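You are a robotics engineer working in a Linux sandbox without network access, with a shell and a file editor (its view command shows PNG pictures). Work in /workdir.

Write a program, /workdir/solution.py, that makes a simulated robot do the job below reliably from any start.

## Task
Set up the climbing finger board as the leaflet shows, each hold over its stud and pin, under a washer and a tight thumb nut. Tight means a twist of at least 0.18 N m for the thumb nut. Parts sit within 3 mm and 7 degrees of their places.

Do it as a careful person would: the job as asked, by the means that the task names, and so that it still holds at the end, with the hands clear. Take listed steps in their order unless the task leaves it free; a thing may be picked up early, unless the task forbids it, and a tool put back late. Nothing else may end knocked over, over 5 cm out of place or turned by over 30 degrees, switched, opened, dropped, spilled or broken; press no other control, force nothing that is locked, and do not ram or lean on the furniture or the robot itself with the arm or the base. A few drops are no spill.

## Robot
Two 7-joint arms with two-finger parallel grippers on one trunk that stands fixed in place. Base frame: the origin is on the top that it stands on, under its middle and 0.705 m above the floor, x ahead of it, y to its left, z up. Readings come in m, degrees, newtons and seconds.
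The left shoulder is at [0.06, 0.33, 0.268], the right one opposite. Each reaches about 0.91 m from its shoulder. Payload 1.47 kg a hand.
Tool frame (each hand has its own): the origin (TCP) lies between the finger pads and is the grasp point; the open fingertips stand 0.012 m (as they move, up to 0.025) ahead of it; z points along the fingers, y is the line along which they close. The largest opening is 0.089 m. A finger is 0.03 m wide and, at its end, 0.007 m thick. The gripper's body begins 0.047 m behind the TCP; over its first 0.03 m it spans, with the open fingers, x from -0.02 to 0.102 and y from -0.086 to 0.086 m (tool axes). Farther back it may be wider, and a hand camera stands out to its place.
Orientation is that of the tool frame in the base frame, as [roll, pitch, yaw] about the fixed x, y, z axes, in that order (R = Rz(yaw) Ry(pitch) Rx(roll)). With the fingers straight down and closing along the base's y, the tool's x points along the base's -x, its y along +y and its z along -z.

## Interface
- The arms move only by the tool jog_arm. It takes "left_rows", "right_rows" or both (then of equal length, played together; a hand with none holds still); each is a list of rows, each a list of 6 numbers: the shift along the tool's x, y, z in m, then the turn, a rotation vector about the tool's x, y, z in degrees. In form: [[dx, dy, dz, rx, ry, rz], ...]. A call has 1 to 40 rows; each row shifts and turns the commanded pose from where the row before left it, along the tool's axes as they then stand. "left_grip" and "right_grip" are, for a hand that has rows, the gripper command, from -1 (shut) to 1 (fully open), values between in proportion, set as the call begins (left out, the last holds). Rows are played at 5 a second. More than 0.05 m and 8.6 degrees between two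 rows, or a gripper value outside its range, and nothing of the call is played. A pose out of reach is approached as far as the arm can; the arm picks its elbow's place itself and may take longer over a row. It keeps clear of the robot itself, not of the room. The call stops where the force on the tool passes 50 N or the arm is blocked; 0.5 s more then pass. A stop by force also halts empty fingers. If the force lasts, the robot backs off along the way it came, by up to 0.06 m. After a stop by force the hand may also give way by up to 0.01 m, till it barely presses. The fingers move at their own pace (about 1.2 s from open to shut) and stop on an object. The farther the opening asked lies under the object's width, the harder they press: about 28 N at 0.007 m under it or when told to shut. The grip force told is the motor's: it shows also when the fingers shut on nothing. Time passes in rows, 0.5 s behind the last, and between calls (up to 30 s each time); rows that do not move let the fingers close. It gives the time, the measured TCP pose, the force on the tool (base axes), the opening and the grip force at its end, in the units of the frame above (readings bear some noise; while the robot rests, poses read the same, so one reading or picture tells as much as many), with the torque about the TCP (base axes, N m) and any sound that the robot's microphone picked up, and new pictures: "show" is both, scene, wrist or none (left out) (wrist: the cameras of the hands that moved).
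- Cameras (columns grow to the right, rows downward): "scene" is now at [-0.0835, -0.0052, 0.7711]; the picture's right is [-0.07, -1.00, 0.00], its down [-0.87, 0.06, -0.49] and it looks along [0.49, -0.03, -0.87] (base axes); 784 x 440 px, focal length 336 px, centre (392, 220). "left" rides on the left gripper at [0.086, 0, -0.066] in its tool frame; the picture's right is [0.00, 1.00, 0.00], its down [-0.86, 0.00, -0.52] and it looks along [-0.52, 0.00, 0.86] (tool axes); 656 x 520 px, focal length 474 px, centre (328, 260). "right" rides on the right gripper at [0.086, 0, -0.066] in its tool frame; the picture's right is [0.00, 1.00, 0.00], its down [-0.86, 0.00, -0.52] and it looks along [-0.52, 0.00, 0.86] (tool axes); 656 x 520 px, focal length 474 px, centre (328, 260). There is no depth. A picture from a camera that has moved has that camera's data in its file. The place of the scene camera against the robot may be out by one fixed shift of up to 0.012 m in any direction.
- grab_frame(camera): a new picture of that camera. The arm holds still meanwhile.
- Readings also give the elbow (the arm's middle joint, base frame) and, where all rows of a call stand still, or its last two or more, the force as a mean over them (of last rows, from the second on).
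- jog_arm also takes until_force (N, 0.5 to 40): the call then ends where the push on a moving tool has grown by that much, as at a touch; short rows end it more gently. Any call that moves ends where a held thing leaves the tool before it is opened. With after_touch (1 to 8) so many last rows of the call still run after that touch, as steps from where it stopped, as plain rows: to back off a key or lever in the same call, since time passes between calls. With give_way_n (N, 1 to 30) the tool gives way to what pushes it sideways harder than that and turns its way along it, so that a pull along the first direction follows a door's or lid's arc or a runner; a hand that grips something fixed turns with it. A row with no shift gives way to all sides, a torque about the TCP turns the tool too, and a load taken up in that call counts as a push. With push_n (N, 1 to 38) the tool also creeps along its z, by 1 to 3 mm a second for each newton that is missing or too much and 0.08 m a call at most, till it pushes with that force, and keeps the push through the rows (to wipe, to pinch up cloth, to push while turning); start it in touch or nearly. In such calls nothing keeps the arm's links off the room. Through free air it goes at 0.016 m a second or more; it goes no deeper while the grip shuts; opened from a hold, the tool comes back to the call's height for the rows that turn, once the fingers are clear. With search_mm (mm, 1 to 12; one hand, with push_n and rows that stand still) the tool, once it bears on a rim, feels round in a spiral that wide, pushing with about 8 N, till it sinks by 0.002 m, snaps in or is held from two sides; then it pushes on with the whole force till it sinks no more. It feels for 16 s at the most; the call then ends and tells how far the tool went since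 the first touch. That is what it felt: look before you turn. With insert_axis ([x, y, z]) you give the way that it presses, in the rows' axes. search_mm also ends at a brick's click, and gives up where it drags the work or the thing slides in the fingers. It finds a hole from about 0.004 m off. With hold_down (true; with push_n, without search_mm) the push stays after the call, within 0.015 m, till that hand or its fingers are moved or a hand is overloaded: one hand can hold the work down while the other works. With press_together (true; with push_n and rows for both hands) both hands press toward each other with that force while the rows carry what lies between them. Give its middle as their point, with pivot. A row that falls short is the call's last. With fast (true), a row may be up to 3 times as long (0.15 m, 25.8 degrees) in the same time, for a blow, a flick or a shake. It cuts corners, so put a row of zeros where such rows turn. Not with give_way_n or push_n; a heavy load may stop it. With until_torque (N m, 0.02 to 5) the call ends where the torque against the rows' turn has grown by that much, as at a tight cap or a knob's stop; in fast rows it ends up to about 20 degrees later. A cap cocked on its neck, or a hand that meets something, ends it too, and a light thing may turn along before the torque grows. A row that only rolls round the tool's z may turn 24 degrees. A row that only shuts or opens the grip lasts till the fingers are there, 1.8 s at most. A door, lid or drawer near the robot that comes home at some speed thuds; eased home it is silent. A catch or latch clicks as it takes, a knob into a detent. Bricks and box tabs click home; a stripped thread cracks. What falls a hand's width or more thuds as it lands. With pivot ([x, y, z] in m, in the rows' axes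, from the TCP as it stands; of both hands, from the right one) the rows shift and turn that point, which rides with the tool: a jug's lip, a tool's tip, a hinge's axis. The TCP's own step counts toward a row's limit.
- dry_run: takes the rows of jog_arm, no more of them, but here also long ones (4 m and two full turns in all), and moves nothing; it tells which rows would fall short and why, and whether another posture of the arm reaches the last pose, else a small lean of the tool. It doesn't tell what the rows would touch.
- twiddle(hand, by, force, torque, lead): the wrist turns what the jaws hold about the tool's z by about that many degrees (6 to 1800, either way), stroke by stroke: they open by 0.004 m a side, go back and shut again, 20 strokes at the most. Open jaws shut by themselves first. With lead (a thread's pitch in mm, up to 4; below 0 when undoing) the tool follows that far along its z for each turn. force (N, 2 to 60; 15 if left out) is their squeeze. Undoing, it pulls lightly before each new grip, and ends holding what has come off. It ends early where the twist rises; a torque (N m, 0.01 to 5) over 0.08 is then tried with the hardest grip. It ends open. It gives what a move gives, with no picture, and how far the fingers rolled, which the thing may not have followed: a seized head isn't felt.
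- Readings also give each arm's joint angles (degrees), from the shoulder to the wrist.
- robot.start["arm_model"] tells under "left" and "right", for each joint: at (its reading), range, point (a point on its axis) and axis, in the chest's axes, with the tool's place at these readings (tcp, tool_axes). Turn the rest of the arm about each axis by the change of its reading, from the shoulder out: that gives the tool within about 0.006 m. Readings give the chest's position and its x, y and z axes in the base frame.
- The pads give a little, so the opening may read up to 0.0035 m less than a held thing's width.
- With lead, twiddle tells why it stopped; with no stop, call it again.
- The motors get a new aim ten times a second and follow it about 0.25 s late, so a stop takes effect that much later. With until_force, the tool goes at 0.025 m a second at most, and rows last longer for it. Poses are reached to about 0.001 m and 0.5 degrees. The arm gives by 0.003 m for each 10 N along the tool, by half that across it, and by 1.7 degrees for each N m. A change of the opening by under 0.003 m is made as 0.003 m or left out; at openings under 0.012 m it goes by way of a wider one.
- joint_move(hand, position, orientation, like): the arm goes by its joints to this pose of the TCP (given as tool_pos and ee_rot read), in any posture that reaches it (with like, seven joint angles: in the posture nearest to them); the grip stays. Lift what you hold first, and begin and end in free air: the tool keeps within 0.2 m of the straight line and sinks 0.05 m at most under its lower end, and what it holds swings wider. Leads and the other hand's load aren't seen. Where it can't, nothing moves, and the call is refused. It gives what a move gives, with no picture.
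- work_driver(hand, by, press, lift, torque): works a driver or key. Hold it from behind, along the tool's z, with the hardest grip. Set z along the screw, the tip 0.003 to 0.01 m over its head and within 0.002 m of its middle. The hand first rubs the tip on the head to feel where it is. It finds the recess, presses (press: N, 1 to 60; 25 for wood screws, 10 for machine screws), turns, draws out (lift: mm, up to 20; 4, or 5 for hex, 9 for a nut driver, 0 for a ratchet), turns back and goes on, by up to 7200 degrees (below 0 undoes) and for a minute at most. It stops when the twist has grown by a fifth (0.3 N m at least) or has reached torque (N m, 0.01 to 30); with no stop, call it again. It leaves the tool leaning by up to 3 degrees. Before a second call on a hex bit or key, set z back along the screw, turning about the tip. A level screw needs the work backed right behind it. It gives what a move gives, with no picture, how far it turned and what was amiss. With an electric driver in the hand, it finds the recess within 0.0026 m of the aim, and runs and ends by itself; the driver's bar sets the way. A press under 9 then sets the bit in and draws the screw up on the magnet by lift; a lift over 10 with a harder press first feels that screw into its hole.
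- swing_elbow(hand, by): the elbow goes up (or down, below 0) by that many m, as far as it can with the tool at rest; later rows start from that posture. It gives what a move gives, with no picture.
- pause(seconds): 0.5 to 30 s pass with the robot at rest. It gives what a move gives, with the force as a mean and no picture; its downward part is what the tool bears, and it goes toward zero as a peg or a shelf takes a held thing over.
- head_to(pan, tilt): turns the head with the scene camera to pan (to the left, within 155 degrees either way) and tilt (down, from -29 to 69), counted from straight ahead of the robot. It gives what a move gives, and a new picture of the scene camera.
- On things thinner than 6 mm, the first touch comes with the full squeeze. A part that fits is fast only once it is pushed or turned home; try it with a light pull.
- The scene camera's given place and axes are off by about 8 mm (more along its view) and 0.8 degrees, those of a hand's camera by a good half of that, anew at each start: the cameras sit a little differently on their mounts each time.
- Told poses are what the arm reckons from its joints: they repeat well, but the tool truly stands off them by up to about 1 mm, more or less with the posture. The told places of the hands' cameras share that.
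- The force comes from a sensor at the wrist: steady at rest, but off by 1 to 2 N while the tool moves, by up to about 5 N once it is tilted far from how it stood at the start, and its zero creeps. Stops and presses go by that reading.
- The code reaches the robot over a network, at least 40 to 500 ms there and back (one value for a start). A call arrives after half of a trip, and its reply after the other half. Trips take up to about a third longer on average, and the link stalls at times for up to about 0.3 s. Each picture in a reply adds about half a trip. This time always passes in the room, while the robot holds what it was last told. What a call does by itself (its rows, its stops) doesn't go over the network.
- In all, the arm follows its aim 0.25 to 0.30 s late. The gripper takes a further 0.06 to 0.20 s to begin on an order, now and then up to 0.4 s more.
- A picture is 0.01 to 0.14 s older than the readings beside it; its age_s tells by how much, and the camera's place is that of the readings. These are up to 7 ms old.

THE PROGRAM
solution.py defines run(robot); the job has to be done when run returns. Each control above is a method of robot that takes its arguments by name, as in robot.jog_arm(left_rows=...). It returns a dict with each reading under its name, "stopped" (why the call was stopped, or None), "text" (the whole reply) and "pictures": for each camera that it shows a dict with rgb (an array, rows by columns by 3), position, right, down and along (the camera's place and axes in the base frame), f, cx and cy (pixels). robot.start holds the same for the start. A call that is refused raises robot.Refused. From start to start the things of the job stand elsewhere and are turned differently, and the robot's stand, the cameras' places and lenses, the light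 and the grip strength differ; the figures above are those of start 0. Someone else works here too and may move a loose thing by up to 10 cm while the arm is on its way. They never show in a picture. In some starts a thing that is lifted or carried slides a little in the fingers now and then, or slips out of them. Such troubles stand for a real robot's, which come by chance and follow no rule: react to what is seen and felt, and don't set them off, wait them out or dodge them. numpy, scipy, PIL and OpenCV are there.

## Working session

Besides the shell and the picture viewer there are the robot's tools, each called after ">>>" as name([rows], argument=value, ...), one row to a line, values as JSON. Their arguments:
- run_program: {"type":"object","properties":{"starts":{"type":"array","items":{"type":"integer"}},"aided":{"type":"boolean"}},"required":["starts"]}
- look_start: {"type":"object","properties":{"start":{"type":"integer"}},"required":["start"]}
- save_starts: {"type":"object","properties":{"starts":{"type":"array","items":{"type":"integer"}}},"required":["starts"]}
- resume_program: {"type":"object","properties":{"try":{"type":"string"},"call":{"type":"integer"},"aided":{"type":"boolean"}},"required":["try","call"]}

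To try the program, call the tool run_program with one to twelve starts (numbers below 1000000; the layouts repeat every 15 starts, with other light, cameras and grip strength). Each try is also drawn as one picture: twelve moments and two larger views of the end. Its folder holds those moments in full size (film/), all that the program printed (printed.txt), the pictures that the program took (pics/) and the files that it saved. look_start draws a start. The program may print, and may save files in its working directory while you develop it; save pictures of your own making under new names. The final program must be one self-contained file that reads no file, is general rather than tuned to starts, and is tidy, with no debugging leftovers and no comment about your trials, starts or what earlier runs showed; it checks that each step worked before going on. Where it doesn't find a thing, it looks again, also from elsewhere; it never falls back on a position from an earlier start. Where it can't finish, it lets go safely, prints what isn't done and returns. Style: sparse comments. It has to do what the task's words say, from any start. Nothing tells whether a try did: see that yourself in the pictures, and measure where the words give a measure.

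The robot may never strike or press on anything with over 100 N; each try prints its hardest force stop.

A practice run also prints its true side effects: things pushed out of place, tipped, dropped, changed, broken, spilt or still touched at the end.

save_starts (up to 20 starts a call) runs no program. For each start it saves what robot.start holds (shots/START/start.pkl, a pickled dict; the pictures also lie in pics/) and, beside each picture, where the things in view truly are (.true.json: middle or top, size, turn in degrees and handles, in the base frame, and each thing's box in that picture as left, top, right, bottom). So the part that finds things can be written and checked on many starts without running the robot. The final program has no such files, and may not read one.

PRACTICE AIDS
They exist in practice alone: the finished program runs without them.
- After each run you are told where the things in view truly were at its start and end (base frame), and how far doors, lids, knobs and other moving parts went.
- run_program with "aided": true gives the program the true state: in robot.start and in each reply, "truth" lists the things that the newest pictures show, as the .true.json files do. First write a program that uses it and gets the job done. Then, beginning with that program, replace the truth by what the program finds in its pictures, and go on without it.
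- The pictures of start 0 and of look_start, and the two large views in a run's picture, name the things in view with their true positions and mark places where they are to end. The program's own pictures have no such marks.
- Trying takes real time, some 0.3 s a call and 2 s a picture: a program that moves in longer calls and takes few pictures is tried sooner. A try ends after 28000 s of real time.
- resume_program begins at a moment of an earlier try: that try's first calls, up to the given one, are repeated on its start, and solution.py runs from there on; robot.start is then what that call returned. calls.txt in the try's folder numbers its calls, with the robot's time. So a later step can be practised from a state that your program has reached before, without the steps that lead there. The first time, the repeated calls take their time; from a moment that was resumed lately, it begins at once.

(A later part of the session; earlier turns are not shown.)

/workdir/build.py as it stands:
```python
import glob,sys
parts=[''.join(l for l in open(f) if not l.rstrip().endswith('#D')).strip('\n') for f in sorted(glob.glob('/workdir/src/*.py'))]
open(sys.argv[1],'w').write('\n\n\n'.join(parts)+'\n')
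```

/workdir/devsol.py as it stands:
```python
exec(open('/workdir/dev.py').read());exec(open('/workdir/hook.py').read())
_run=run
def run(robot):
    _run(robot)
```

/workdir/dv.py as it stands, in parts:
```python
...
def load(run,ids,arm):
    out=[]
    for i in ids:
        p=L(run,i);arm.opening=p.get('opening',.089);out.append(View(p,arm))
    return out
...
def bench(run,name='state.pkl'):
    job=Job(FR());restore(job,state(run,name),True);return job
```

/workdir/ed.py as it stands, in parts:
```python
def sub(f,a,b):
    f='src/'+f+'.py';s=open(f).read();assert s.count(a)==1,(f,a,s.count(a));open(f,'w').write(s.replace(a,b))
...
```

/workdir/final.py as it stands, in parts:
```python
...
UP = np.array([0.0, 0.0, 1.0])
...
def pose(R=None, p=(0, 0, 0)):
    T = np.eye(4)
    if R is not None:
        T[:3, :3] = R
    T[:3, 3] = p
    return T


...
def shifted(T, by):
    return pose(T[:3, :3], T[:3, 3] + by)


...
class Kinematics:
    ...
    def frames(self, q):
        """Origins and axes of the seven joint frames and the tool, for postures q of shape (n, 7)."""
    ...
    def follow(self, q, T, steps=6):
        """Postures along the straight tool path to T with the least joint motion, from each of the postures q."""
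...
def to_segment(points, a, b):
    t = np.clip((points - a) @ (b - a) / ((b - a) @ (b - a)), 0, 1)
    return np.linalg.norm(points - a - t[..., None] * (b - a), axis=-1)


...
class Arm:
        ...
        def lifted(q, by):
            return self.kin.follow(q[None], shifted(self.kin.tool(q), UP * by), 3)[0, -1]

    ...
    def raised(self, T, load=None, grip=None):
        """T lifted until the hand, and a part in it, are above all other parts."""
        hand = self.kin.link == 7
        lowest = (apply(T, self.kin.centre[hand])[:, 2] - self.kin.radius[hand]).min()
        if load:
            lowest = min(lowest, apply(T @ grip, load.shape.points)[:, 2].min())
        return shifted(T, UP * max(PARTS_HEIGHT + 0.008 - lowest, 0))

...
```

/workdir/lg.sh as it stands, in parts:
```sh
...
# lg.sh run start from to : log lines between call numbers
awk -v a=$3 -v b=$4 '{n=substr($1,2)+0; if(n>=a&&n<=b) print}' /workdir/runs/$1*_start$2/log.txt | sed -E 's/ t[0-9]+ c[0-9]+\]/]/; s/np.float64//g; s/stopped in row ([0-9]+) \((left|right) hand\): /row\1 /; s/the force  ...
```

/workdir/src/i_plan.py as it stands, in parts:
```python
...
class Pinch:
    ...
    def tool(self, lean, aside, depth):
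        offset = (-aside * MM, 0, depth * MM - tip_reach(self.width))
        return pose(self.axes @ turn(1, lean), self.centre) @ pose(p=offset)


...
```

```bash
cd /workdir; cp -r src src_bak12; cat ed.py; python - <<'E'
from ed import sub
sub('g_arm','''        ways = ([[goal]] + [[lifted((self.q + goal) / 2, by), goal] for by in (0.03, 0.07)]
                + [[lifted(self.q, by), lifted(goal, by), goal] for by in (0.04, 0.09, 0.15)])
        for leeway''','''        ways = ([[goal]] + [[lifted((self.q + goal) / 2, by), goal] for by in (0.03, 0.07)]
                + [[lifted(self.q, by), lifted(goal, by), goal] for by in (0.04, 0.09, 0.15)])
        if self.load:
            ways += [self.taut(goal, count, by) for count in (2, 3, 5) for by in (0.01, 0.04, 0.08)]
            ways.sort(key=self.exposure)
        for leeway''')
sub('g_arm','''    def route(self, goal):''','''    def taut(self, goal, count, lift):
        """A way to the goal in that many pieces, each of which ends with the tool over the straight line."""
        start, end, way = self.tcp[:3, 3], self.kin.tool(goal)[:3, 3], [self.q]
        for k in range(1, count):
            q = way[-1] + (goal - way[-1]) / (count - k + 1)
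            T = pose(self.kin.tool(q)[:3, :3], start + (end - start) * k / count)
            way.append(self.kin.follow(q[None], shifted(self.raised(T, self.load, self.grip), UP * lift), 4)[0, -1])
        return way[1:] + [goal]

    def exposure(self, way):
        """How high and how far off the straight line the way takes a part, which could fall off the bench from there."""
        p = self.kin.frames(np.vstack([np.linspace(a, b, 9) for a, b in zip([self.q] + way, way)]))[0][:, 7]
        track = p * (1, 1, 0)
        return 2 * to_segment(track, track[0], track[-1] + 1e-9).max() + p[:, 2].max() + 0.015 * len(way)

    def route(self, goal):''')
E
time python c1.py 1
```

```text
def sub(f,a,b):
    f='src/'+f+'.py';s=open(f).read();assert s.count(a)==1,(f,a,s.count(a));open(f,'w').write(s.replace(a,b))
def between(f,a,b,new):
    f='src/'+f+'.py';s=open(f).read();assert s.count(a)==1,(f,a,s.count(a));i=s.index(a);j=s.index(b,i) if b else len(s);open(f,'w').write(s[:i]+new+s[j:])
763 543
[[ 0.0006 -0.1692  0.0027  1.      0.0371]
 [ 0.003  -0.0049  0.0106  2.      0.0385]
 [ 0.0051  0.      0.0139  3.      0.0401]
 [ 0.0081  0.      0.0215  3.      0.0416]
 [ 0.0109  0.0226  0.037   5.      0.0437]
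 [ 0.0165  0.1145  0.0651  5.      0.0465]
 [ 0.0257  0.1289  0.1019  5.      0.052 ]
 [ 0.0672  0.1368  0.1636  5.      0.2066]
 [ 0.2762  0.1589  0.3018  5.      0.3026]]
over edge 5 5 high 80 29 aside 11 5
real	0m19.672s
user	0m37.849s
sys	0m0.618s
```

```bash
cd /workdir; python - <<'E'
from ed import sub
sub('g_arm','''"""How high and how far off the straight line the way takes a part, which could fall off the bench from there."""''','''"""How high and how far off the straight line a way goes; a part that slips there may leave the bench."""''')
E
python build.py /tmp/f.py; awk 'length>120' /tmp/f.py; python -m pyflakes /tmp/f.py 2>&1 | head; diff /tmp/f.py final.py; python - <<'E'
import pickle
R=pickle.load(open('/workdir/c1.pkl','rb'))
for r in R:
    if r[4]<-0.03 or r[3]>0.06: print(r[:3],[round(float(x),3) for x in r[3:]])
E
cp devsol.py solution.py
```

```text
python3.13: No module named pyflakes
1262,1276d1261
<     def taut(self, goal, count, lift):
<         """A way to the goal in that many pieces, each of which ends with the tool over the straight line."""
<         start, end, way = self.tcp[:3, 3], self.kin.tool(goal)[:3, 3], [self.q]
<         for k in range(1, count):
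<             q = way[-1] + (goal - way[-1]) / (count - k + 1)
<             T = pose(self.kin.tool(q)[:3, :3], start + (end - start) * k / count)
<             way.append(self.kin.follow(q[None], shifted(self.raised(T, self.load, self.grip), UP * lift), 4)[0, -1])
<         return way[1:] + [goal]
< 
<     def exposure(self, way):
<         """How high and how far off the straight line a way goes; a part that slips there may leave the bench."""
<         p = self.kin.frames(np.vstack([np.linspace(a, b, 9) for a, b in zip([self.q] + way, way)]))[0][:, 7]
<         track = p * (1, 1, 0)
<         return 2 * to_segment(track, track[0], track[-1] + 1e-9).max() + p[:, 2].max() + 0.015 * len(way)
< 
1293,1295d1277
<         if self.load:
<             ways += [self.taut(goal, count, by) for count in (2, 3, 5) for by in (0.01, 0.04, 0.08)]
<             ways.sort(key=self.exposure)
('022_start45', '035', 'pale rung') [0.276, -0.168, 0.161, 3.0, 0.155]
('022_start47', '045', 'blue hold') [0.064, 0.0, 0.162, 3.0, 0.049]
('024_start62', '045', 'blue hold') [0.065, 0.0, 0.164, 3.0, 0.044]
('026_start77', '045', 'blue hold') [0.066, 0.0, 0.163, 3.0, 0.047]
('026_start95', '055', 'green hold') [0.065, -0.014, 0.111, 2.0, 0.057]
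('027_start44', '035', 'pale rung') [0.272, -0.161, 0.302, 3.0, 0.209]
('027_start60', '035', 'pale rung') [0.274, -0.169, 0.161, 3.0, 0.155]
('029_start74', '035', 'pale rung') [0.065, 0.106, 0.034, 2.0, 0.205]
('029_start81', '035', 'pale rung') [0.273, -0.163, 0.295, 3.0, 0.21]
('029_start88', '035', 'pale rung') [0.273, -0.161, 0.296, 3.0, 0.22]
('035_start90', '113', 'thumb nut') [0.068, 0.0, 0.176, 2.0, 0.042]
```

>>> run_program(starts=[102,103,104,105,106,107,108,109,110,111,112,113])

```text
start 102: the program ran to its end; ended at 1765 s after 648 calls; force stops 0; side effects: none; picture: runs/037_start102/film.png
truly, at the start (base frame, m): red climbing hold middle [0.253, -0.106, 0.02], turned 53.0 degrees; blue climbing hold middle [0.427, -0.171, 0.017], turned -122.0 degrees; thick washer middle [0.724, 0.19, 0.018], turned 45.0 degrees; yellow climbing hold middle [0.166, -0.187, 0.02], turned 45.0 degrees; thick washer middle [0.765, 0.231, 0.018], turned 45.0 degrees; green climbing hold middle [0.336, -0.237, 0.02], turned -74.0 degrees; dark finger rung middle [0.085, -0.13, 0.019], turned 98.0 degrees; pale finger rung middle [0.223, -0.327, 0.016], turned 126.0 degrees; climbing peg middle [0.605, 0.483, 0.044], turned -110.0 degrees; climbing peg middle [0.636, 0.358, 0.044], turned -107.0 degrees; climbing peg middle [0.759, 0.308, 0.044], turned -107.0 degrees; thumb nut middle [0.61, 0.247, 0.017], turned 115.0 degrees; thumb nut middle [0.677, 0.284, 0.017], turned -152.0 degrees; thumb nut middle [0.741, 0.128, 0.01], turned -1.0 degrees; thumb nut middle [0.518, 0.267, 0.017], turned 42.0 degrees; coffee dripper middle [0.616, 0.767, 0.159], turned -55.0 degrees
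truly, at the end (base frame, m): red climbing hold middle [0.294, 0.055, 0.037], turned 46.0 degrees; blue climbing hold middle [0.449, 0.207, 0.037], turned 135.0 degrees; thick washer middle [0.454, 0.211, 0.05], turned 59.0 degrees; yellow climbing hold middle [0.382, -0.022, 0.037], turned -45.0 degrees; thick washer middle [0.377, -0.027, 0.05], turned 28.0 degrees; green climbing hold middle [0.532, 0.135, 0.037], turned -135.0 degrees; thick washer middle [0.528, 0.137, 0.05], turned 59.0 degrees; dark finger rung middle [0.359, 0.147, 0.036], turned 45.0 degrees; pale finger rung middle [0.396, 0.111, 0.033], turned -135.0 degrees; climbing peg middle [0.438, 0.069, 0.041], turned -125.0 degrees; climbing peg middle [0.443, 0.008, 0.041], turned -93.0 degrees; climbing peg middle [0.499, 0.065, 0.041], turned -92.0 degrees; thumb nut middle [0.453, 0.211, 0.06], turned 115.0 degrees; thumb nut middle [0.377, -0.028, 0.06], turned -155.0 degrees; thumb nut middle [0.528, 0.138, 0.06], turned -6.0 degrees; thumb nut middle [0.3, 0.048, 0.06], turned 26.0 degrees

start 103: the program ran to its end; ended at 1638 s after 677 calls; force stops 0; side effects: none; picture: runs/037_start103/film.png
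truly, at the start (base frame, m): red climbing hold middle [0.253, -0.106, 0.02], turned 53.0 degrees; thick washer middle [0.683, 0.148, 0.018], turned 45.0 degrees; blue climbing hold middle [0.3, -0.251, 0.02], turned -27.0 degrees; thick washer middle [0.724, 0.19, 0.018], turned 45.0 degrees; yellow climbing hold middle [0.166, -0.187, 0.02], turned 45.0 degrees; thick washer middle [0.765, 0.231, 0.018], turned 45.0 degrees; green climbing hold middle [0.405, -0.187, 0.02], turned 6.0 degrees; thick washer middle [0.806, 0.272, 0.018], turned 45.0 degrees; dark finger rung middle [0.175, -0.069, 0.019], turned 45.0 degrees; pale finger rung middle [0.092, -0.071, 0.016], turned 45.0 degrees; climbing peg middle [0.728, 0.11, 0.035], turned -104.0 degrees; climbing peg middle [0.615, 0.219, 0.044], turned 123.0 degrees; climbing peg middle [0.805, 0.38, 0.012], turned -44.0 degrees; thumb nut middle [0.505, 0.402, 0.01], turned -80.0 degrees; thumb nut middle [0.573, 0.257, 0.017], turned -89.0 degrees; thumb nut middle [0.703, 0.253, 0.017], turned 130.0 degrees
truly, at the end (base frame, m): red climbing hold middle [0.293, 0.057, 0.037], turned 45.0 degrees; thick washer middle [0.299, 0.05, 0.05], turned 60.0 degrees; blue climbing hold middle [0.45, 0.208, 0.037], turned 134.0 degrees; thick washer middle [0.454, 0.212, 0.05], turned 28.0 degrees; yellow climbing hold middle [0.381, -0.02, 0.037], turned -45.0 degrees; thick washer middle [0.376, -0.026, 0.05], turned 31.0 degrees; green climbing hold middle [0.533, 0.134, 0.037], turned -135.0 degrees; thick washer middle [0.529, 0.138, 0.05], turned 26.0 degrees; dark finger rung middle [0.359, 0.149, 0.036], turned 45.0 degrees; pale finger rung middle [0.396, 0.112, 0.033], turned -135.0 degrees; climbing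 peg middle [0.442, 0.01, 0.041], turned -119.0 degrees; climbing peg middle [0.438, 0.07, 0.041], turned 108.0 degrees; climbing peg middle [0.499, 0.066, 0.041], turned -86.0 degrees; thumb nut middle [0.3, 0.05, 0.06], turned -96.0 degrees; thumb nut middle [0.455, 0.212, 0.06], turned -94.0 degrees; thumb nut middle [0.529, 0.138, 0.06], turned 119.0 degrees
truly, parts that move: coffee mill drawer slides from 0 (shut) to 75 (open) mm: 0 at the start, 0 to 0 on the way, 0 at the end

start 104: the program ran to its end; ended at 2092 s after 763 calls; force stops 0; side effects: none; picture: runs/037_start104/film.png
truly, at the start (base frame, m): red climbing hold middle [0.25, -0.065, 0.02], turned -23.0 degrees; thick washer middle [0.683, 0.148, 0.018], turned 45.0 degrees; blue climbing hold middle [0.274, -0.301, 0.02], turned 24.0 degrees; thick washer middle [0.724, 0.19, 0.018], turned 45.0 degrees; yellow climbing hold middle [0.166, -0.187, 0.02], turned 45.0 degrees; thick washer middle [0.765, 0.231, 0.018], turned 45.0 degrees; green climbing hold middle [0.356, -0.201, 0.02], turned -131.0 degrees; thick washer middle [0.806, 0.272, 0.018], turned 45.0 degrees; dark finger rung middle [0.077, -0.156, 0.019], turned -124.0 degrees; pale finger rung middle [0.092, -0.071, 0.016], turned 45.0 degrees; climbing peg middle [0.79, 0.16, 0.035], turned 56.0 degrees; climbing peg middle [0.795, 0.322, 0.044], turned 114.0 degrees; climbing peg middle [0.532, 0.252, 0.044], turned -47.0 degrees; thumb nut middle [0.728, 0.375, 0.017], turned -148.0 degrees; thumb nut middle [0.492, 0.314, 0.017], turned -26.0 degrees; thumb nut middle [0.538, 0.344, 0.017], turned 59.0 degrees
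truly, at the end (base frame, m): red climbing hold middle [0.295, 0.057, 0.037], turned 45.0 degrees; blue climbing hold middle [0.451, 0.208, 0.037], turned 135.0 degrees; thick washer middle [0.456, 0.212, 0.05], turned 59.0 degrees; yellow climbing hold middle [0.383, -0.02, 0.037], turned -45.0 degrees; thick washer middle [0.377, -0.026, 0.05], turned 28.0 degrees; green climbing hold middle [0.534, 0.135, 0.037], turned -135.0 degrees; thick washer middle [0.53, 0.137, 0.05], turned 61.0 degrees; dark finger rung middle [0.36, 0.15, 0.036], turned -135.0 degrees; pale finger rung middle [0.397, 0.113, 0.033], turned 45.0 degrees; climbing peg middle [0.5, 0.065, 0.041], turned 41.0 degrees; climbing peg middle [0.444, 0.009, 0.041], turned 100.0 degrees; climbing peg middle [0.439, 0.07, 0.041], turned -21.0 degrees; thumb nut middle [0.377, -0.026, 0.06], turned -155.0 degrees; thumb nut middle [0.3, 0.051, 0.06], turned -37.0 degrees; thumb nut middle [0.456, 0.212, 0.06], turned 56.0 degrees; thumb nut middle [0.53, 0.137, 0.06], turned 148.0 degrees
truly, parts that move: coffee mill drawer slides from 0 (shut) to 75 (open) mm: 0 at the start, 0 to 0 on the way, 0 at the end

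start 105: the program ran to its end; ended at 1919 s after 672 calls; force stops 0; side effects: none; picture: runs/037_start105/film.png
truly, at the start (base frame, m): red climbing hold middle [0.221, -0.08, 0.02], turned 178.0 degrees; thick washer middle [0.683, 0.148, 0.018], turned 45.0 degrees; blue climbing hold middle [0.184, -0.289, 0.02], turned 22.0 degrees; thick washer middle [0.724, 0.19, 0.018], turned 45.0 degrees; yellow climbing hold middle [0.138, -0.207, 0.02], turned 46.0 degrees; thick washer middle [0.765, 0.231, 0.018], turned 45.0 degrees; green climbing hold middle [0.275, -0.221, 0.02], turned -40.0 degrees; thick washer middle [0.806, 0.272, 0.018], turned 45.0 degrees; dark finger rung middle [0.096, -0.132, 0.019], turned 45.0 degrees; pale finger rung middle [0.062, -0.091, 0.016], turned 46.0 degrees; climbing peg middle [0.562, 0.38, 0.044], turned -5.0 degrees; climbing peg middle [0.44, 0.291, 0.013], turned -49.0 degrees; climbing peg middle [0.588, 0.21, 0.044], turned 156.0 degrees; thumb nut middle [0.626, 0.443, 0.017], turned -30.0 degrees; thumb nut middle [0.581, 0.479, 0.01], turned -57.0 degrees; thumb nut middle [0.859, 0.284, 0.011], turned -118.0 degrees
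truly, at the end (base frame, m): red climbing hold middle [0.293, 0.053, 0.037], turned 45.0 degrees; blue climbing hold middle [0.447, 0.205, 0.037], turned 136.0 degrees; thick washer middle [0.453, 0.21, 0.05], turned 64.0 degrees; yellow climbing hold middle [0.382, -0.024, 0.037], turned -44.0 degrees; thick washer middle [0.377, -0.029, 0.05], turned 52.0 degrees; green climbing hold middle [0.531, 0.134, 0.037], turned -134.0 degrees; thick washer middle [0.527, 0.137, 0.05], turned 60.0 degrees; dark finger rung middle [0.358, 0.146, 0.036], turned 46.0 degrees; pale finger rung middle [0.395, 0.11, 0.033], turned 46.0 degrees; climbing peg middle [0.437, 0.068, 0.041], turned -19.0 degrees; climbing peg middle [0.499, 0.065, 0.041], turned 180.0 degrees; climbing peg middle [0.443, 0.008, 0.041], turned 169.0 degrees; thumb nut middle [0.452, 0.21, 0.06], turned -32.0 degrees; thumb nut middle [0.3, 0.046, 0.06], turned -65.0 degrees; thumb nut middle [0.528, 0.137, 0.06], turned -122.0 degrees; thumb nut middle [0.377, -0.029, 0.06], turned 176.0 degrees
truly, parts that move: coffee mill crank turns from 0 (shut) to 360 (open) degrees: 0 at the start, 0 to 0 on the way, 0 at the end

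start 106: the program ran to its end; ended at 2234 s after 893 calls; force stops 0; side effects: none; picture: runs/037_start106/film.png
truly, at the start (base frame, m): red climbing hold middle [0.253, -0.106, 0.02], turned 53.0 degrees; blue climbing hold middle [0.226, -0.298, 0.02], turned 107.0 degrees; yellow climbing hold middle [0.166, -0.187, 0.02], turned 45.0 degrees; green climbing hold middle [0.352, -0.242, 0.02], turned 53.0 degrees; dark finger rung middle [0.175, -0.069, 0.019], turned 45.0 degrees; pale finger rung middle [0.129, -0.015, 0.016], turned 70.0 degrees; climbing peg middle [0.58, 0.279, 0.044], turned -154.0 degrees; climbing peg middle [0.696, 0.491, 0.012], turned -44.0 degrees; climbing peg middle [0.764, 0.288, 0.044], turned -80.0 degrees; thumb nut middle [0.659, 0.313, 0.017], turned -41.0 degrees; thumb nut middle [0.513, 0.337, 0.017], turned 165.0 degrees; thumb nut middle [0.672, 0.236, 0.017], turned 160.0 degrees; thumb nut middle [0.726, 0.374, 0.017], turned -4.0 degrees; coffee dripper middle [0.616, 0.767, 0.159], turned -55.0 degrees; coffee carafe middle [0.618, 0.764, 0.058], turned -55.0 degrees; climbing hold board middle [0.211, -0.147, 0.005], turned 45.0 degrees
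truly, at the end (base frame, m): red climbing hold middle [0.292, 0.057, 0.037], turned 44.0 degrees; thick washer middle [0.299, 0.051, 0.05], turned 34.0 degrees; blue climbing hold middle [0.45, 0.206, 0.037], turned 134.0 degrees; thick washer middle [0.455, 0.21, 0.05], turned 33.0 degrees; yellow climbing hold middle [0.38, -0.021, 0.037], turned -46.0 degrees; thick washer middle [0.375, -0.026, 0.05], turned 59.0 degrees; green climbing hold middle [0.532, 0.133, 0.037], turned -136.0 degrees; thick washer middle [0.529, 0.136, 0.05], turned 71.0 degrees; dark finger rung middle [0.359, 0.149, 0.036], turned -136.0 degrees; pale finger rung middle [0.396, 0.112, 0.033], turned 44.0 degrees; climbing peg middle [0.438, 0.068, 0.041], turned -166.0 degrees; climbing peg middle [0.498, 0.064, 0.041], turned -42.0 degrees; climbing peg middle [0.441, 0.008, 0.041], turned -94.0 degrees; thumb nut middle [0.374, -0.027, 0.06], turned -82.0 degrees; thumb nut middle [0.299, 0.051, 0.06], turned 114.0 degrees; thumb nut middle [0.455, 0.211, 0.06], turned 145.0 degrees
truly, parts that move: coffee mill drawer slides from 0 (shut) to 75 (open) mm: 0 at the start, 0 to 0 on the way, 0 at the end

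start 107: the program ran to its end; ended at 2078 s after 970 calls; force stops 0; side effects: none; picture: runs/037_start107/film.png
truly, at the start (base frame, m): red climbing hold middle [0.255, -0.083, 0.02], turned 33.0 degrees; thick washer middle [0.683, 0.148, 0.018], turned 45.0 degrees; blue climbing hold middle [0.232, -0.325, 0.02], turned 156.0 degrees; thick washer middle [0.724, 0.19, 0.018], turned 45.0 degrees; yellow climbing hold middle [0.166, -0.187, 0.02], turned 45.0 degrees; thick washer middle [0.765, 0.231, 0.018], turned 45.0 degrees; green climbing hold middle [0.389, -0.209, 0.02], turned -116.0 degrees; thick washer middle [0.806, 0.272, 0.018], turned 45.0 degrees; dark finger rung middle [0.175, -0.069, 0.019], turned 45.0 degrees; pale finger rung middle [0.072, -0.16, 0.016], turned 34.0 degrees; climbing peg middle [0.703, 0.383, 0.044], turned -1.0 degrees; climbing peg middle [0.527, 0.351, 0.044], turned 106.0 degrees; climbing peg middle [0.617, 0.303, 0.044], turned -17.0 degrees; thumb nut middle [0.829, 0.221, 0.013], turned -112.0 degrees; thumb nut middle [0.777, 0.161, 0.01], turned 95.0 degrees; thumb nut middle [0.552, 0.245, 0.017], turned -142.0 degrees
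truly, at the end (base frame, m): red climbing hold middle [0.286, 0.059, 0.037], turned 45.0 degrees; blue climbing hold middle [0.441, 0.211, 0.037], turned 135.0 degrees; yellow climbing hold middle [0.375, -0.017, 0.037], turned -45.0 degrees; green climbing hold middle [0.525, 0.138, 0.037], turned -135.0 degrees; dark finger rung middle [0.35, 0.152, 0.036], turned 46.0 degrees; pale finger rung middle [0.393, 0.121, 0.033], turned 45.0 degrees; climbing peg middle [0.491, 0.07, 0.041], turned -16.0 degrees; climbing peg middle [0.43, 0.074, 0.041], turned 91.0 degrees; climbing peg middle [0.435, 0.013, 0.041], turned -30.0 degrees; thumb nut middle [0.521, 0.142, 0.06], turned -67.0 degrees; thumb nut middle [0.369, -0.023, 0.06], turned 83.0 degrees; thumb nut middle [0.446, 0.216, 0.06], turned -62.0 degrees; coffee dripper middle [0.616, 0.767, 0.159], turned -55.0 degrees; finger board leaflet middle [0.239, 0.27, 0.133], turned 45.0 degrees
Stopped: the pale rung does not come free. Not done: pale rung.

start 108: the program ran to its end; ended at 1686 s after 669 calls; force stops 0; side effects: none; picture: runs/037_start108/film.png
truly, at the start (base frame, m): thick washer middle [0.683, 0.148, 0.018], turned 45.0 degrees; blue climbing hold middle [0.278, -0.263, 0.02], turned 132.0 degrees; thick washer middle [0.724, 0.19, 0.018], turned 45.0 degrees; yellow climbing hold middle [0.166, -0.187, 0.02], turned 45.0 degrees; thick washer middle [0.765, 0.231, 0.018], turned 45.0 degrees; green climbing hold middle [0.413, -0.196, 0.019], turned 8.0 degrees; thick washer middle [0.806, 0.272, 0.018], turned 45.0 degrees; dark finger rung middle [0.175, -0.069, 0.019], turned 45.0 degrees; pale finger rung middle [0.092, -0.071, 0.016], turned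 45.0 degrees; climbing peg middle [0.509, 0.297, 0.044], turned 129.0 degrees; climbing peg middle [0.786, 0.321, 0.044], turned 144.0 degrees; climbing peg middle [0.657, 0.346, 0.044], turned -132.0 degrees; thumb nut middle [0.658, 0.108, 0.01], turned -78.0 degrees; thumb nut middle [0.63, 0.187, 0.017], turned 108.0 degrees; thumb nut middle [0.583, 0.247, 0.017], turned 169.0 degrees; thumb nut middle [0.563, 0.348, 0.017], turned 41.0 degrees
truly, at the end (base frame, m): red climbing hold middle [0.293, 0.054, 0.037], turned 45.0 degrees; thick washer middle [0.299, 0.048, 0.05], turned 28.0 degrees; blue climbing hold middle [0.448, 0.205, 0.037], turned 135.0 degrees; thick washer middle [0.453, 0.211, 0.05], turned 30.0 degrees; yellow climbing hold middle [0.382, -0.022, 0.037], turned -45.0 degrees; green climbing hold middle [0.532, 0.133, 0.037], turned -134.0 degrees; thick washer middle [0.529, 0.137, 0.05], turned 61.0 degrees; dark finger rung middle [0.359, 0.147, 0.036], turned 45.0 degrees; pale finger rung middle [0.395, 0.11, 0.033], turned 46.0 degrees; climbing peg middle [0.438, 0.068, 0.041], turned 144.0 degrees; climbing peg middle [0.499, 0.065, 0.041], turned 160.0 degrees; climbing peg middle [0.442, 0.007, 0.041], turned -117.0 degrees; thumb nut middle [0.376, -0.028, 0.06], turned -97.0 degrees; thumb nut middle [0.528, 0.137, 0.06], turned 89.0 degrees; thumb nut middle [0.454, 0.21, 0.06], turned 150.0 degrees; thumb nut middle [0.3, 0.048, 0.06], turned 24.0 degrees
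truly, parts that move: coffee mill drawer slides from 0 (shut) to 75 (open) mm: 0 at the start, 0 to 0 on the way, 0 at the end; coffee mill crank turns from 0 (shut) to 360 (open) degrees: 0 at the start, 0 to 0 on the way, 0 at the end

start 109: the program ran to its end; ended at 1750 s after 696 calls; force stops 0; side effects: none; picture: runs/037_start109/film.png
truly, at the start (base frame, m): thick washer middle [0.683, 0.148, 0.018], turned 45.0 degrees; blue climbing hold middle [0.239, -0.344, 0.02], turned 77.0 degrees; thick washer middle [0.724, 0.19, 0.018], turned 45.0 degrees; yellow climbing hold middle [0.166, -0.187, 0.02], turned 45.0 degrees; thick washer middle [0.765, 0.231, 0.018], turned 45.0 degrees; green climbing hold middle [0.319, -0.218, 0.02], turned -162.0 degrees; thick washer middle [0.806, 0.272, 0.018], turned 45.0 degrees; dark finger rung middle [0.175, -0.069, 0.019], turned 45.0 degrees; pale finger rung middle [0.262, -0.272, 0.016], turned 135.0 degrees; climbing peg middle [0.61, 0.274, 0.044], turned 11.0 degrees; climbing peg middle [0.701, 0.284, 0.044], turned 174.0 degrees; climbing peg middle [0.493, 0.33, 0.044], turned 44.0 degrees; thumb nut middle [0.798, 0.168, 0.014], turned -137.0 degrees; thumb nut middle [0.756, 0.143, 0.01], turned 69.0 degrees; thumb nut middle [0.605, 0.457, 0.017], turned 140.0 degrees; thumb nut middle [0.686, 0.214, 0.017], turned -48.0 degrees
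truly, at the end (base frame, m): red climbing hold middle [0.295, 0.057, 0.037], turned 45.0 degrees; blue climbing hold middle [0.451, 0.207, 0.037], turned 135.0 degrees; thick washer middle [0.455, 0.212, 0.05], turned 57.0 degrees; yellow climbing hold middle [0.382, -0.021, 0.037], turned -45.0 degrees; green climbing hold middle [0.533, 0.134, 0.037], turned -135.0 degrees; thick washer middle [0.529, 0.137, 0.05], turned 56.0 degrees; dark finger rung middle [0.36, 0.149, 0.036], turned 45.0 degrees; pale finger rung middle [0.396, 0.112, 0.033], turned 45.0 degrees; climbing peg middle [0.444, 0.009, 0.041], turned -4.0 degrees; climbing peg middle [0.5, 0.066, 0.041], turned 159.0 degrees; climbing peg middle [0.439, 0.07, 0.041], turned 29.0 degrees; thumb nut middle [0.53, 0.137, 0.06], turned -94.0 degrees; thumb nut middle [0.377, -0.026, 0.06], turned 55.0 degrees; thumb nut middle [0.3, 0.05, 0.06], turned 122.0 degrees; thumb nut middle [0.456, 0.212, 0.06], turned -59.0 degrees; coffee dripper middle [0.616, 0.767, 0.159], turned -55.0 degrees
truly, parts that move: coffee mill crank turns from 0 (shut) to 360 (open) degrees: 0 at the start, 0 to 0 on the way, 0 at the end; coffee mill drawer slides from 0 (shut) to 75 (open) mm: 0 at the start, 0 to 0 on the way, 0 at the end

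start 110: the program ran to its end; ended at 1748 s after 661 calls; force stops 0; side effects: none; picture: runs/037_start110/film.png
truly, at the start (base frame, m): red climbing hold middle [0.243, -0.082, 0.02], turned 136.0 degrees; thick washer middle [0.683, 0.148, 0.018], turned 45.0 degrees; thick washer middle [0.724, 0.19, 0.018], turned 45.0 degrees; yellow climbing hold middle [0.166, -0.187, 0.02], turned 45.0 degrees; thick washer middle [0.765, 0.231, 0.018], turned 45.0 degrees; thick washer middle [0.806, 0.272, 0.018], turned 45.0 degrees; dark finger rung middle [0.175, -0.069, 0.019], turned 45.0 degrees; pale finger rung middle [0.072, -0.116, 0.016], turned -126.0 degrees; climbing peg middle [0.71, 0.413, 0.044], turned -41.0 degrees; climbing peg middle [0.556, 0.357, 0.044], turned 27.0 degrees; climbing peg middle [0.635, 0.441, 0.044], turned 4.0 degrees; thumb nut middle [0.666, 0.331, 0.017], turned -85.0 degrees; thumb nut middle [0.632, 0.365, 0.017], turned 39.0 degrees; thumb nut middle [0.782, 0.361, 0.01], turned -132.0 degrees; thumb nut middle [0.878, 0.268, 0.008], turned -150.0 degrees; finger board leaflet middle [0.239, 0.27, 0.133], turned 45.0 degrees
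truly, at the end (base frame, m): red climbing hold middle [0.293, 0.057, 0.037], turned 45.0 degrees; blue climbing hold middle [0.451, 0.207, 0.037], turned 135.0 degrees; thick washer middle [0.456, 0.212, 0.05], turned 27.0 degrees; yellow climbing hold middle [0.383, -0.021, 0.037], turned -46.0 degrees; thick washer middle [0.376, -0.026, 0.05], turned 28.0 degrees; green climbing hold middle [0.533, 0.134, 0.037], turned -135.0 degrees; thick washer middle [0.53, 0.138, 0.05], turned 26.0 degrees; dark finger rung middle [0.36, 0.149, 0.036], turned 45.0 degrees; pale finger rung middle [0.397, 0.113, 0.033], turned -135.0 degrees; climbing peg middle [0.499, 0.065, 0.041], turned -56.0 degrees; climbing peg middle [0.439, 0.07, 0.041], turned 12.0 degrees; climbing peg middle [0.443, 0.009, 0.041], turned -11.0 degrees; thumb nut middle [0.456, 0.212, 0.06], turned -95.0 degrees; thumb nut middle [0.3, 0.05, 0.06], turned 23.0 degrees; thumb nut middle [0.377, -0.026, 0.06], turned -152.0 degrees; thumb nut middle [0.53, 0.137, 0.06], turned -154.0 degrees
truly, parts that move: coffee mill crank turns from 0 (shut) to 360 (open) degrees: 0 at the start, 0 to 0 on the way, 0 at the end; coffee mill drawer slides from 0 (shut) to 75 (open) mm: 0 at the start, 0 to 0 on the way, 0 at the end

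start 111: the program ran to its end; ended at 1740 s after 689 calls; force stops 0; side effects: none; picture: runs/037_start111/film.png
truly, at the start (base frame, m): thick washer middle [0.683, 0.148, 0.018], turned 45.0 degrees; blue climbing hold middle [0.333, -0.246, 0.02], turned 114.0 degrees; thick washer middle [0.724, 0.19, 0.018], turned 45.0 degrees; yellow climbing hold middle [0.166, -0.187, 0.02], turned 45.0 degrees; thick washer middle [0.765, 0.231, 0.018], turned 45.0 degrees; green climbing hold middle [0.413, -0.191, 0.019], turned -149.0 degrees; thick washer middle [0.806, 0.272, 0.018], turned 45.0 degrees; dark finger rung middle [0.122, -0.132, 0.019], turned 62.0 degrees; pale finger rung middle [0.092, -0.071, 0.016], turned 45.0 degrees; climbing peg middle [0.585, 0.327, 0.044], turned -147.0 degrees; climbing peg middle [0.783, 0.308, 0.044], turned 168.0 degrees; climbing peg middle [0.641, 0.446, 0.044], turned 75.0 degrees; thumb nut middle [0.611, 0.266, 0.017], turned 11.0 degrees; thumb nut middle [0.559, 0.238, 0.017], turned -33.0 degrees; thumb nut middle [0.791, 0.183, 0.013], turned -125.0 degrees; thumb nut middle [0.712, 0.346, 0.017], turned -175.0 degrees
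truly, at the end (base frame, m): red climbing hold middle [0.292, 0.057, 0.037], turned 44.0 degrees; blue climbing hold middle [0.451, 0.206, 0.037], turned 134.0 degrees; thick washer middle [0.456, 0.211, 0.05], turned 28.0 degrees; yellow climbing hold middle [0.381, -0.021, 0.037], turned -46.0 degrees; thick washer middle [0.375, -0.026, 0.05], turned 30.0 degrees; green climbing hold middle [0.533, 0.133, 0.037], turned -136.0 degrees; thick washer middle [0.529, 0.136, 0.05], turned 30.0 degrees; dark finger rung middle [0.359, 0.149, 0.036], turned -136.0 degrees; pale finger rung middle [0.396, 0.112, 0.033], turned 45.0 degrees; climbing peg middle [0.438, 0.07, 0.041], turned -162.0 degrees; climbing peg middle [0.499, 0.064, 0.041], turned 153.0 degrees; climbing peg middle [0.441, 0.009, 0.041], turned 60.0 degrees; thumb nut middle [0.456, 0.211, 0.06], turned -4.0 degrees; thumb nut middle [0.299, 0.051, 0.06], turned -35.0 degrees; thumb nut middle [0.529, 0.136, 0.06], turned -93.0 degrees; thumb nut middle [0.375, -0.026, 0.06], turned 175.0 degrees
truly, parts that move: coffee mill drawer slides from 0 (shut) to 75 (open) mm: 0 at the start, 0 to 0 on the way, 0 at the end; coffee mill crank turns from 0 (shut) to 360 (open) degrees: 0 at the start, 0 to 0 on the way, 0 at the end

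start 112: the program ran to its end; ended at 1784 s after 720 calls; force stops 0; side effects: none; picture: runs/037_start112/film.png
truly, at the start (base frame, m): red climbing hold middle [0.279, -0.082, 0.02], turned 113.0 degrees; thick washer middle [0.683, 0.148, 0.018], turned 45.0 degrees; blue climbing hold middle [0.281, -0.265, 0.02], turned -63.0 degrees; thick washer middle [0.724, 0.19, 0.018], turned 45.0 degrees; yellow climbing hold middle [0.166, -0.187, 0.02], turned 45.0 degrees; thick washer middle [0.765, 0.231, 0.018], turned 45.0 degrees; green climbing hold middle [0.389, -0.211, 0.02], turned -170.0 degrees; thick washer middle [0.806, 0.272, 0.018], turned 45.0 degrees; dark finger rung middle [0.062, -0.186, 0.017], turned 66.0 degrees; pale finger rung middle [0.145, -0.069, 0.016], turned -125.0 degrees; climbing peg middle [0.574, 0.518, 0.012], turned 47.0 degrees; climbing peg middle [0.593, 0.398, 0.044], turned 30.0 degrees; climbing peg middle [0.589, 0.313, 0.044], turned 112.0 degrees; thumb nut middle [0.822, 0.214, 0.013], turned 68.0 degrees; thumb nut middle [0.488, 0.331, 0.017], turned 17.0 degrees; thumb nut middle [0.719, 0.419, 0.013], turned 62.0 degrees
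truly, at the end (base frame, m): red climbing hold middle [0.294, 0.055, 0.037], turned 45.0 degrees; blue climbing hold middle [0.451, 0.206, 0.037], turned 135.0 degrees; thick washer middle [0.455, 0.211, 0.05], turned 60.0 degrees; yellow climbing hold middle [0.383, -0.022, 0.037], turned -45.0 degrees; thick washer middle [0.377, -0.027, 0.05], turned 29.0 degrees; green climbing hold middle [0.533, 0.133, 0.037], turned -135.0 degrees; thick washer middle [0.529, 0.137, 0.05], turned 58.0 degrees; dark finger rung middle [0.36, 0.148, 0.036], turned -135.0 degrees; pale finger rung middle [0.396, 0.111, 0.033], turned 45.0 degrees; climbing peg middle [0.5, 0.064, 0.041], turned -79.0 degrees; climbing peg middle [0.444, 0.008, 0.041], turned 44.0 degrees; climbing peg middle [0.439, 0.069, 0.041], turned 98.0 degrees; thumb nut middle [0.529, 0.137, 0.06], turned 89.0 degrees; thumb nut middle [0.301, 0.048, 0.06], turned -5.0 degrees; thumb nut middle [0.377, -0.028, 0.06], turned 53.0 degrees; thumb nut middle [0.455, 0.211, 0.06], turned 98.0 degrees
truly, parts that move: coffee mill crank turns from 0 (shut) to 360 (open) degrees: 0 at the start, 0 to 0 on the way, 0 at the end; coffee mill drawer slides from 0 (shut) to 75 (open) mm: 0 at the start, 0 to 0 on the way, 0 at the end

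start 113: the program ran to its end; ended at 1876 s after 682 calls; force stops 0; side effects: none; picture: runs/037_start113/film.png
truly, at the start (base frame, m): red climbing hold middle [0.253, -0.106, 0.02], turned 53.0 degrees; thick washer middle [0.683, 0.148, 0.018], turned 45.0 degrees; blue climbing hold middle [0.228, -0.236, 0.02], turned -56.0 degrees; thick washer middle [0.724, 0.19, 0.018], turned 45.0 degrees; yellow climbing hold middle [0.166, -0.187, 0.02], turned 45.0 degrees; green climbing hold middle [0.377, -0.212, 0.02], turned -150.0 degrees; dark finger rung middle [0.175, -0.069, 0.019], turned 45.0 degrees; pale finger rung middle [0.081, -0.136, 0.016], turned 171.0 degrees; climbing peg middle [0.753, 0.432, 0.012], turned -44.0 degrees; climbing peg middle [0.652, 0.335, 0.044], turned 17.0 degrees; climbing peg middle [0.599, 0.155, 0.034], turned -60.0 degrees; thumb nut middle [0.615, 0.492, 0.017], turned -116.0 degrees; thumb nut middle [0.71, 0.097, 0.01], turned -33.0 degrees; thumb nut middle [0.625, 0.291, 0.017], turned -75.0 degrees; thumb nut middle [0.581, 0.444, 0.017], turned 7.0 degrees; coffee dripper middle [0.616, 0.767, 0.159], turned -55.0 degrees
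truly, at the end (base frame, m): red climbing hold middle [0.292, 0.058, 0.037], turned 44.0 degrees; thick washer middle [0.299, 0.051, 0.05], turned 27.0 degrees; blue climbing hold middle [0.451, 0.207, 0.037], turned 135.0 degrees; thick washer middle [0.455, 0.211, 0.05], turned 26.0 degrees; yellow climbing hold middle [0.38, -0.02, 0.037], turned -46.0 degrees; thick washer middle [0.374, -0.026, 0.05], turned 26.0 degrees; green climbing hold middle [0.533, 0.133, 0.037], turned -135.0 degrees; thick washer middle [0.529, 0.136, 0.05], turned 58.0 degrees; dark finger rung middle [0.359, 0.15, 0.036], turned -136.0 degrees; pale finger rung middle [0.396, 0.112, 0.033], turned -135.0 degrees; climbing peg middle [0.498, 0.065, 0.041], turned -64.0 degrees; climbing peg middle [0.438, 0.07, 0.041], turned -2.0 degrees; climbing peg middle [0.441, 0.009, 0.041], turned -93.0 degrees; thumb nut middle [0.455, 0.212, 0.06], turned -124.0 degrees; thumb nut middle [0.529, 0.136, 0.06], turned -36.0 degrees; thumb nut middle [0.374, -0.026, 0.06], turned -96.0 degrees
```

```bash
cd /workdir; cp final.py solution.py
```

```text
(no output)
```

```bash
cd /workdir; grep -nE "STEP|twiddle|straddle|TROUBLE|board p|seen_at.*rung" runs/037_start107/log.txt | cut -c1-200 | sed -n '/STEP 10/,$p' | sed "s/{'by': \([0-9]*\), 'lead': 1.25, 'torque': 0.27}/\1/; s/the twist at the wrist rose to the torque asked for/TQ/" | head -110
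```

```text
264:[419 p87 t612 c66] STEP 10
271:[432 p90 t631 c67] board p[416.2 93.3 -0.4] r[-0.0 -0.0 45.2] sc 0.68 seen 0.19
275:[441 p92 t642 c68] board p[416.3 93.3 -0.3] r[0.0 -0.0 45.1] sc 0.73 seen 0.20
277:[446 p93 t653 c69] board p[416.2 92.9 -0.5] r[-0.1 0.0 45.1] sc 0.78 seen 0.30
278:[447 p93 t655 c69] straddle right [103.6  12.6 -46.5 131.6  14.1  40.5 -42.1] p[302.6 48.1 87.5] r[180.0 0.0 89.1] [-0.   -0.97 -0.47]
279:[448 p93 t697 c69]    right twiddle 600 | None | fingers rolled: 600.0 strokes: 5 F [-0.1  0.7  0.5] z86.2
281:[449 p93 t739 c69]    right twiddle 600 | None | fingers rolled: 600.0 strokes: 5 F [0.1 0.4 0.4] z83.6
283:[450 p93 t781 c69]    right twiddle 600 | None | fingers rolled: 600.0 strokes: 5 F [0.4 0.6 0.5] z82.4
285:[451 p93 t819 c69]    right twiddle 600 | TQ | fingers rolled: 373.0 strokes: 4 stopped: ~ F [0.4 0.7 0.6] z8
286:[452 p93 t832 c69]    right twiddle 120 | TQ | fingers rolled: 1.0 strokes: 2 stopped: ~ F [0.2 0.5 0.6] z81.
288:[456 p95 t834 c70] board p[415.3 91.7 -0.3] r[0.0 -0.0 45.7] sc 0.82 seen 0.32
290:[456 p95 t834 c70] STEP 11
307:[479 p98 t868 c71] board p[415.3 92.8 0.3] r[-0.0 -0.0 45.1] sc 0.82 seen 0.34
318:[492 p100 t884 c72] board p[415.0 93.1 0.3] r[-0.0 -0.0 45.5] sc 0.84 seen 0.44
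320:[496 p101 t894 c73] board p[414.8 92.5 0.8] r[-0.1 0.0 45.6] sc 0.77 seen 0.49
321:[497 p101 t896 c73] straddle right [ 45.2  49.3  14.1  68.7 -11.9  63.5 -58.6] p[453.7 211.2 88.1] r[-179.9 0.1 118.5] [-1.37 -0.69 -0.12]
322:[498 p101 t928 c73]    right twiddle 600 | None | fingers rolled: 600.0 strokes: 4 F [0.6 0.8 0.6] z87.0
324:[499 p101 t978 c73]    right twiddle 600 | None | fingers rolled: 600.0 strokes: 5 F [0.4 0.8 0.7] z84.1
326:[500 p101 t1019 c73]    right twiddle 600 | None | fingers rolled: 600.0 strokes: 5 F [0.4 0.5 0.7] z81.9
328:[501 p101 t1064 c74]    right twiddle 600 | TQ | fingers rolled: 359.0 strokes: 5 stopped: ~ F [0.4 0.7 0.8] 
329:[502 p101 t1077 c74]    right twiddle 120 | TQ | fingers rolled: 1.0 strokes: 2 stopped: ~ F [0.4 1.  0.8] z7
331:[506 p103 t1080 c74] board p[416.0 91.6 0.2] r[0.0 0.0 45.5] sc 0.79 seen 0.24
333:[506 p103 t1080 c74] STEP 12
360:[536 p106 t1119 c77] board p[415.2 92.7 0.6] r[0.0 -0.0 45.6] sc 0.96 seen 0.29
375:[553 p108 t1140 c78] board p[414.8 93.0 0.3] r[0.0 -0.1 45.6] sc 0.95 seen 0.36
377:[556 p109 t1150 c79] board p[414.5 91.8 -1.0] r[-0.0 -0.0 45.7] sc 0.91 seen 0.27
378:[557 p109 t1153 c79] straddle right [ 80.4   8.7 -37.3 134.2   9.2  39.2 -51.6] p[378.6 -29.0 87.0] r[-179.6 -0.3 88.0] [ 0.33 -1.45 -2.15]
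379:[558 p109 t1186 c79]    right twiddle 600 | None | fingers rolled: 600.0 strokes: 4 F [0.3 0.9 0.8] z86.0
381:[559 p109 t1237 c79]    right twiddle 600 | None | fingers rolled: 600.0 strokes: 5 F [0.1 1.1 0.6] z84.0
383:[560 p109 t1279 c79]    right twiddle 600 | None | fingers rolled: 600.0 strokes: 5 F [0.2 0.3 1. ] z81.2
385:[561 p109 t1316 c79]    right twiddle 600 | TQ | fingers rolled: 369.0 strokes: 4 stopped: ~ F [0.2 0.7 1. ] 
386:[562 p109 t1330 c79]    right twiddle 120 | TQ | fingers rolled: 18.0 strokes: 2 stopped: ~ F [0.3 0.7 0.6] z
388:[566 p111 t1333 c80] board p[413.6 91.9 -0.2] r[0.1 -0.1 45.2] sc 0.89 seen 0.49
390:[566 p111 t1333 c80] STEP 13
424:[627 p120 t1437 c92] board p[413.2 91.3 -0.2] r[-0.0 0.1 45.0] sc 0.89 seen 0.26
428:[634 p122 t1446 c93] board p[413.1 91.1 -0.2] r[-0.0 0.1 44.9] sc 0.96 seen 0.29
430:[636 p123 t1448 c94] board p[413.4 91.0 -0.3] r[-0.0 0.1 44.9] sc 0.96 seen 0.28
431:[637 p123 t1451 c94] straddle right [  53.9   46.9  -13.7   73.    11.5   61.5 -141.1] p[528.2 135.3 87.1] r[179.9 -0.1 180.0] [ 0.69 -0.44  0.03]
432:[638 p123 t1483 c94]    right twiddle 600 | None | fingers rolled: 600.0 strokes: 4 F [0.3 1.1 0.5] z84.6
434:[639 p123 t1523 c94]    right twiddle 600 | None | fingers rolled: 600.0 strokes: 4 F [0.6 1.1 0.6] z83.4
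436:[640 p123 t1573 c94]    right twiddle 600 | None | fingers rolled: 600.0 strokes: 5 F [0.3 1.2 0.8] z81.0
438:[641 p123 t1610 c94]    right twiddle 600 | TQ | fingers rolled: 352.0 strokes: 5 stopped: ~ F [0.6 1.2 0.8] 
439:[642 p123 t1624 c94]    right twiddle 120 | TQ | fingers rolled: 14.0 strokes: 2 stopped: ~ F [0.1 1.  0.5] z
441:[646 p125 t1627 c95] board p[414.0 92.0 0.4] r[-0.0 0.1 44.8] sc 0.87 seen 0.41
443:[646 p125 t1627 c95] STEP 14
450:[659 p128 t1652 c96] board p[413.7 92.2 -0.4] r[-0.0 -0.0 44.9] sc 0.77 seen 0.48
454:[668 p130 t1664 c97] board p[413.7 92.5 -0.1] r[-0.0 -0.1 44.9] sc 0.68 seen 0.51
456:[668 p130 t1664 c97] STEP 15
463:[681 p133 t1686 c98] board p[413.9 92.7 0.0] r[0.0 -0.1 45.0] sc 0.87 seen 0.36
466:[690 p135 t1698 c98] board p[414.1 92.6 -0.1] r[0.1 -0.1 44.9] sc 0.84 seen 0.36
468:[690 p135 t1698 c98] STEP 16
477:[708 p138 t1727 c99] board p[413.9 92.8 0.3] r[0.0 0.0 44.8] sc 0.88 seen 0.30
480:[717 p140 t1739 c100] board p[413.6 92.7 0.1] r[0.0 0.0 44.8] sc 0.80 seen 0.30
482:[725 p143 t1749 c101] board p[413.8 92.6 -0.1] r[-0.0 -0.0 45.0] sc 0.79 seen 0.98
483:[725 p143 t1749 c101] seen_at dark rung p[-0.1 0.1 -1.2] r[0.1 -0.4 0.1] sc 0.80 h 0.80 seen 1.00
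484:[725 p143 t1749 c101] seen_at pale rung p[2.5 -0.2 -1.1] r[-0.1 -0.0 -0.1] sc 0.46 h 0.11 seen 1.00
488:[725 p143 t1749 c102] STEP 1
489:[731 p146 t1755 c102] board p[413.6 92.7 -0.2] r[0.0 -0.0 45.0] sc 0.83 seen 0.95
499:[743 p148 t1774 c103] TROUBLE the pale rung does not come free
500:[751 p151 t1782 c104] board p[412.8 93.1 -0.2] r[0.0 -0.1 45.2] sc 0.81 seen 0.90
510:[764 p153 t1804 c105] TROUBLE the pale rung does not come free
511:[772 p156 t1813 c106] board p[412.0 93.2 -0.2] r[-0.0 -0.0 45.1] sc 0.81 seen 0.86
521:[784 p158 t1830 c107] TROUBLE the pale rung does not come free
522:[792 p161 t1838 c107] board p[411.5 94.1 -0.1] r[-0.0 -0.0 45.1] sc 0.81 seen 0.86
532:[804 p163 t1855 c108] TROUBLE the pale rung does not come free
533:[812 p166 t1864 c109] board p[410.5 94.5 0.1] r[-0.0 -0.0 45.3] sc 0.82 seen 0.83
543:[824 p168 t1885 c110] TROUBLE the pale rung does not come free
544:[832 p171 t1893 c111] board p[409.9 95.1 -0.1] r[-0.0 -0.1 45.5] sc 0.83 seen 0.90
554:[844 p173 t1910 c111] TROUBLE the pale rung does not come free
555:[852 p176 t1917 c112] board p[409.6 95.3 -0.5] r[0.0 -0.1 45.4] sc 0.83 seen 0.91
565:[864 p178 t1936 c114] TROUBLE the pale rung does not come free
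566:[872 p181 t1944 c114] board p[409.7 95.4 -0.2] r[0.0 -0.1 45.5] sc 0.82 seen 0.89
576:[884 p183 t1963 c116] TROUBLE the pale rung does not come free
577:[893 p186 t1971 c116] board p[408.9 95.7 -0.4] r[0.0 -0.1 45.4] sc 0.81 seen 0.91
587:[905 p188 t1990 c118] TROUBLE the pale rung does not come free
588:[913 p191 t1998 c119] board p[408.3 96.7 -0.4] r[0.0 -0.1 45.5] sc 0.82 seen 0.90
598:[926 p193 t2021 c120] TROUBLE the pale rung does not come free
599:[934 p196 t2030 c121] board p[407.6 97.0 -0.2] r[-0.0 -0.0 45.5] sc 0.79 seen 0.86
609:[946 p198 t2048 c122] TROUBLE the pale rung does not come free
610:[954 p201 t2056 c123] board p[406.4 97.9 -0.1] r[-0.0 -0.0 45.3] sc 0.80 seen 0.85
620:[966 p203 t2074 c124] TROUBLE the pale rung does not come free
```

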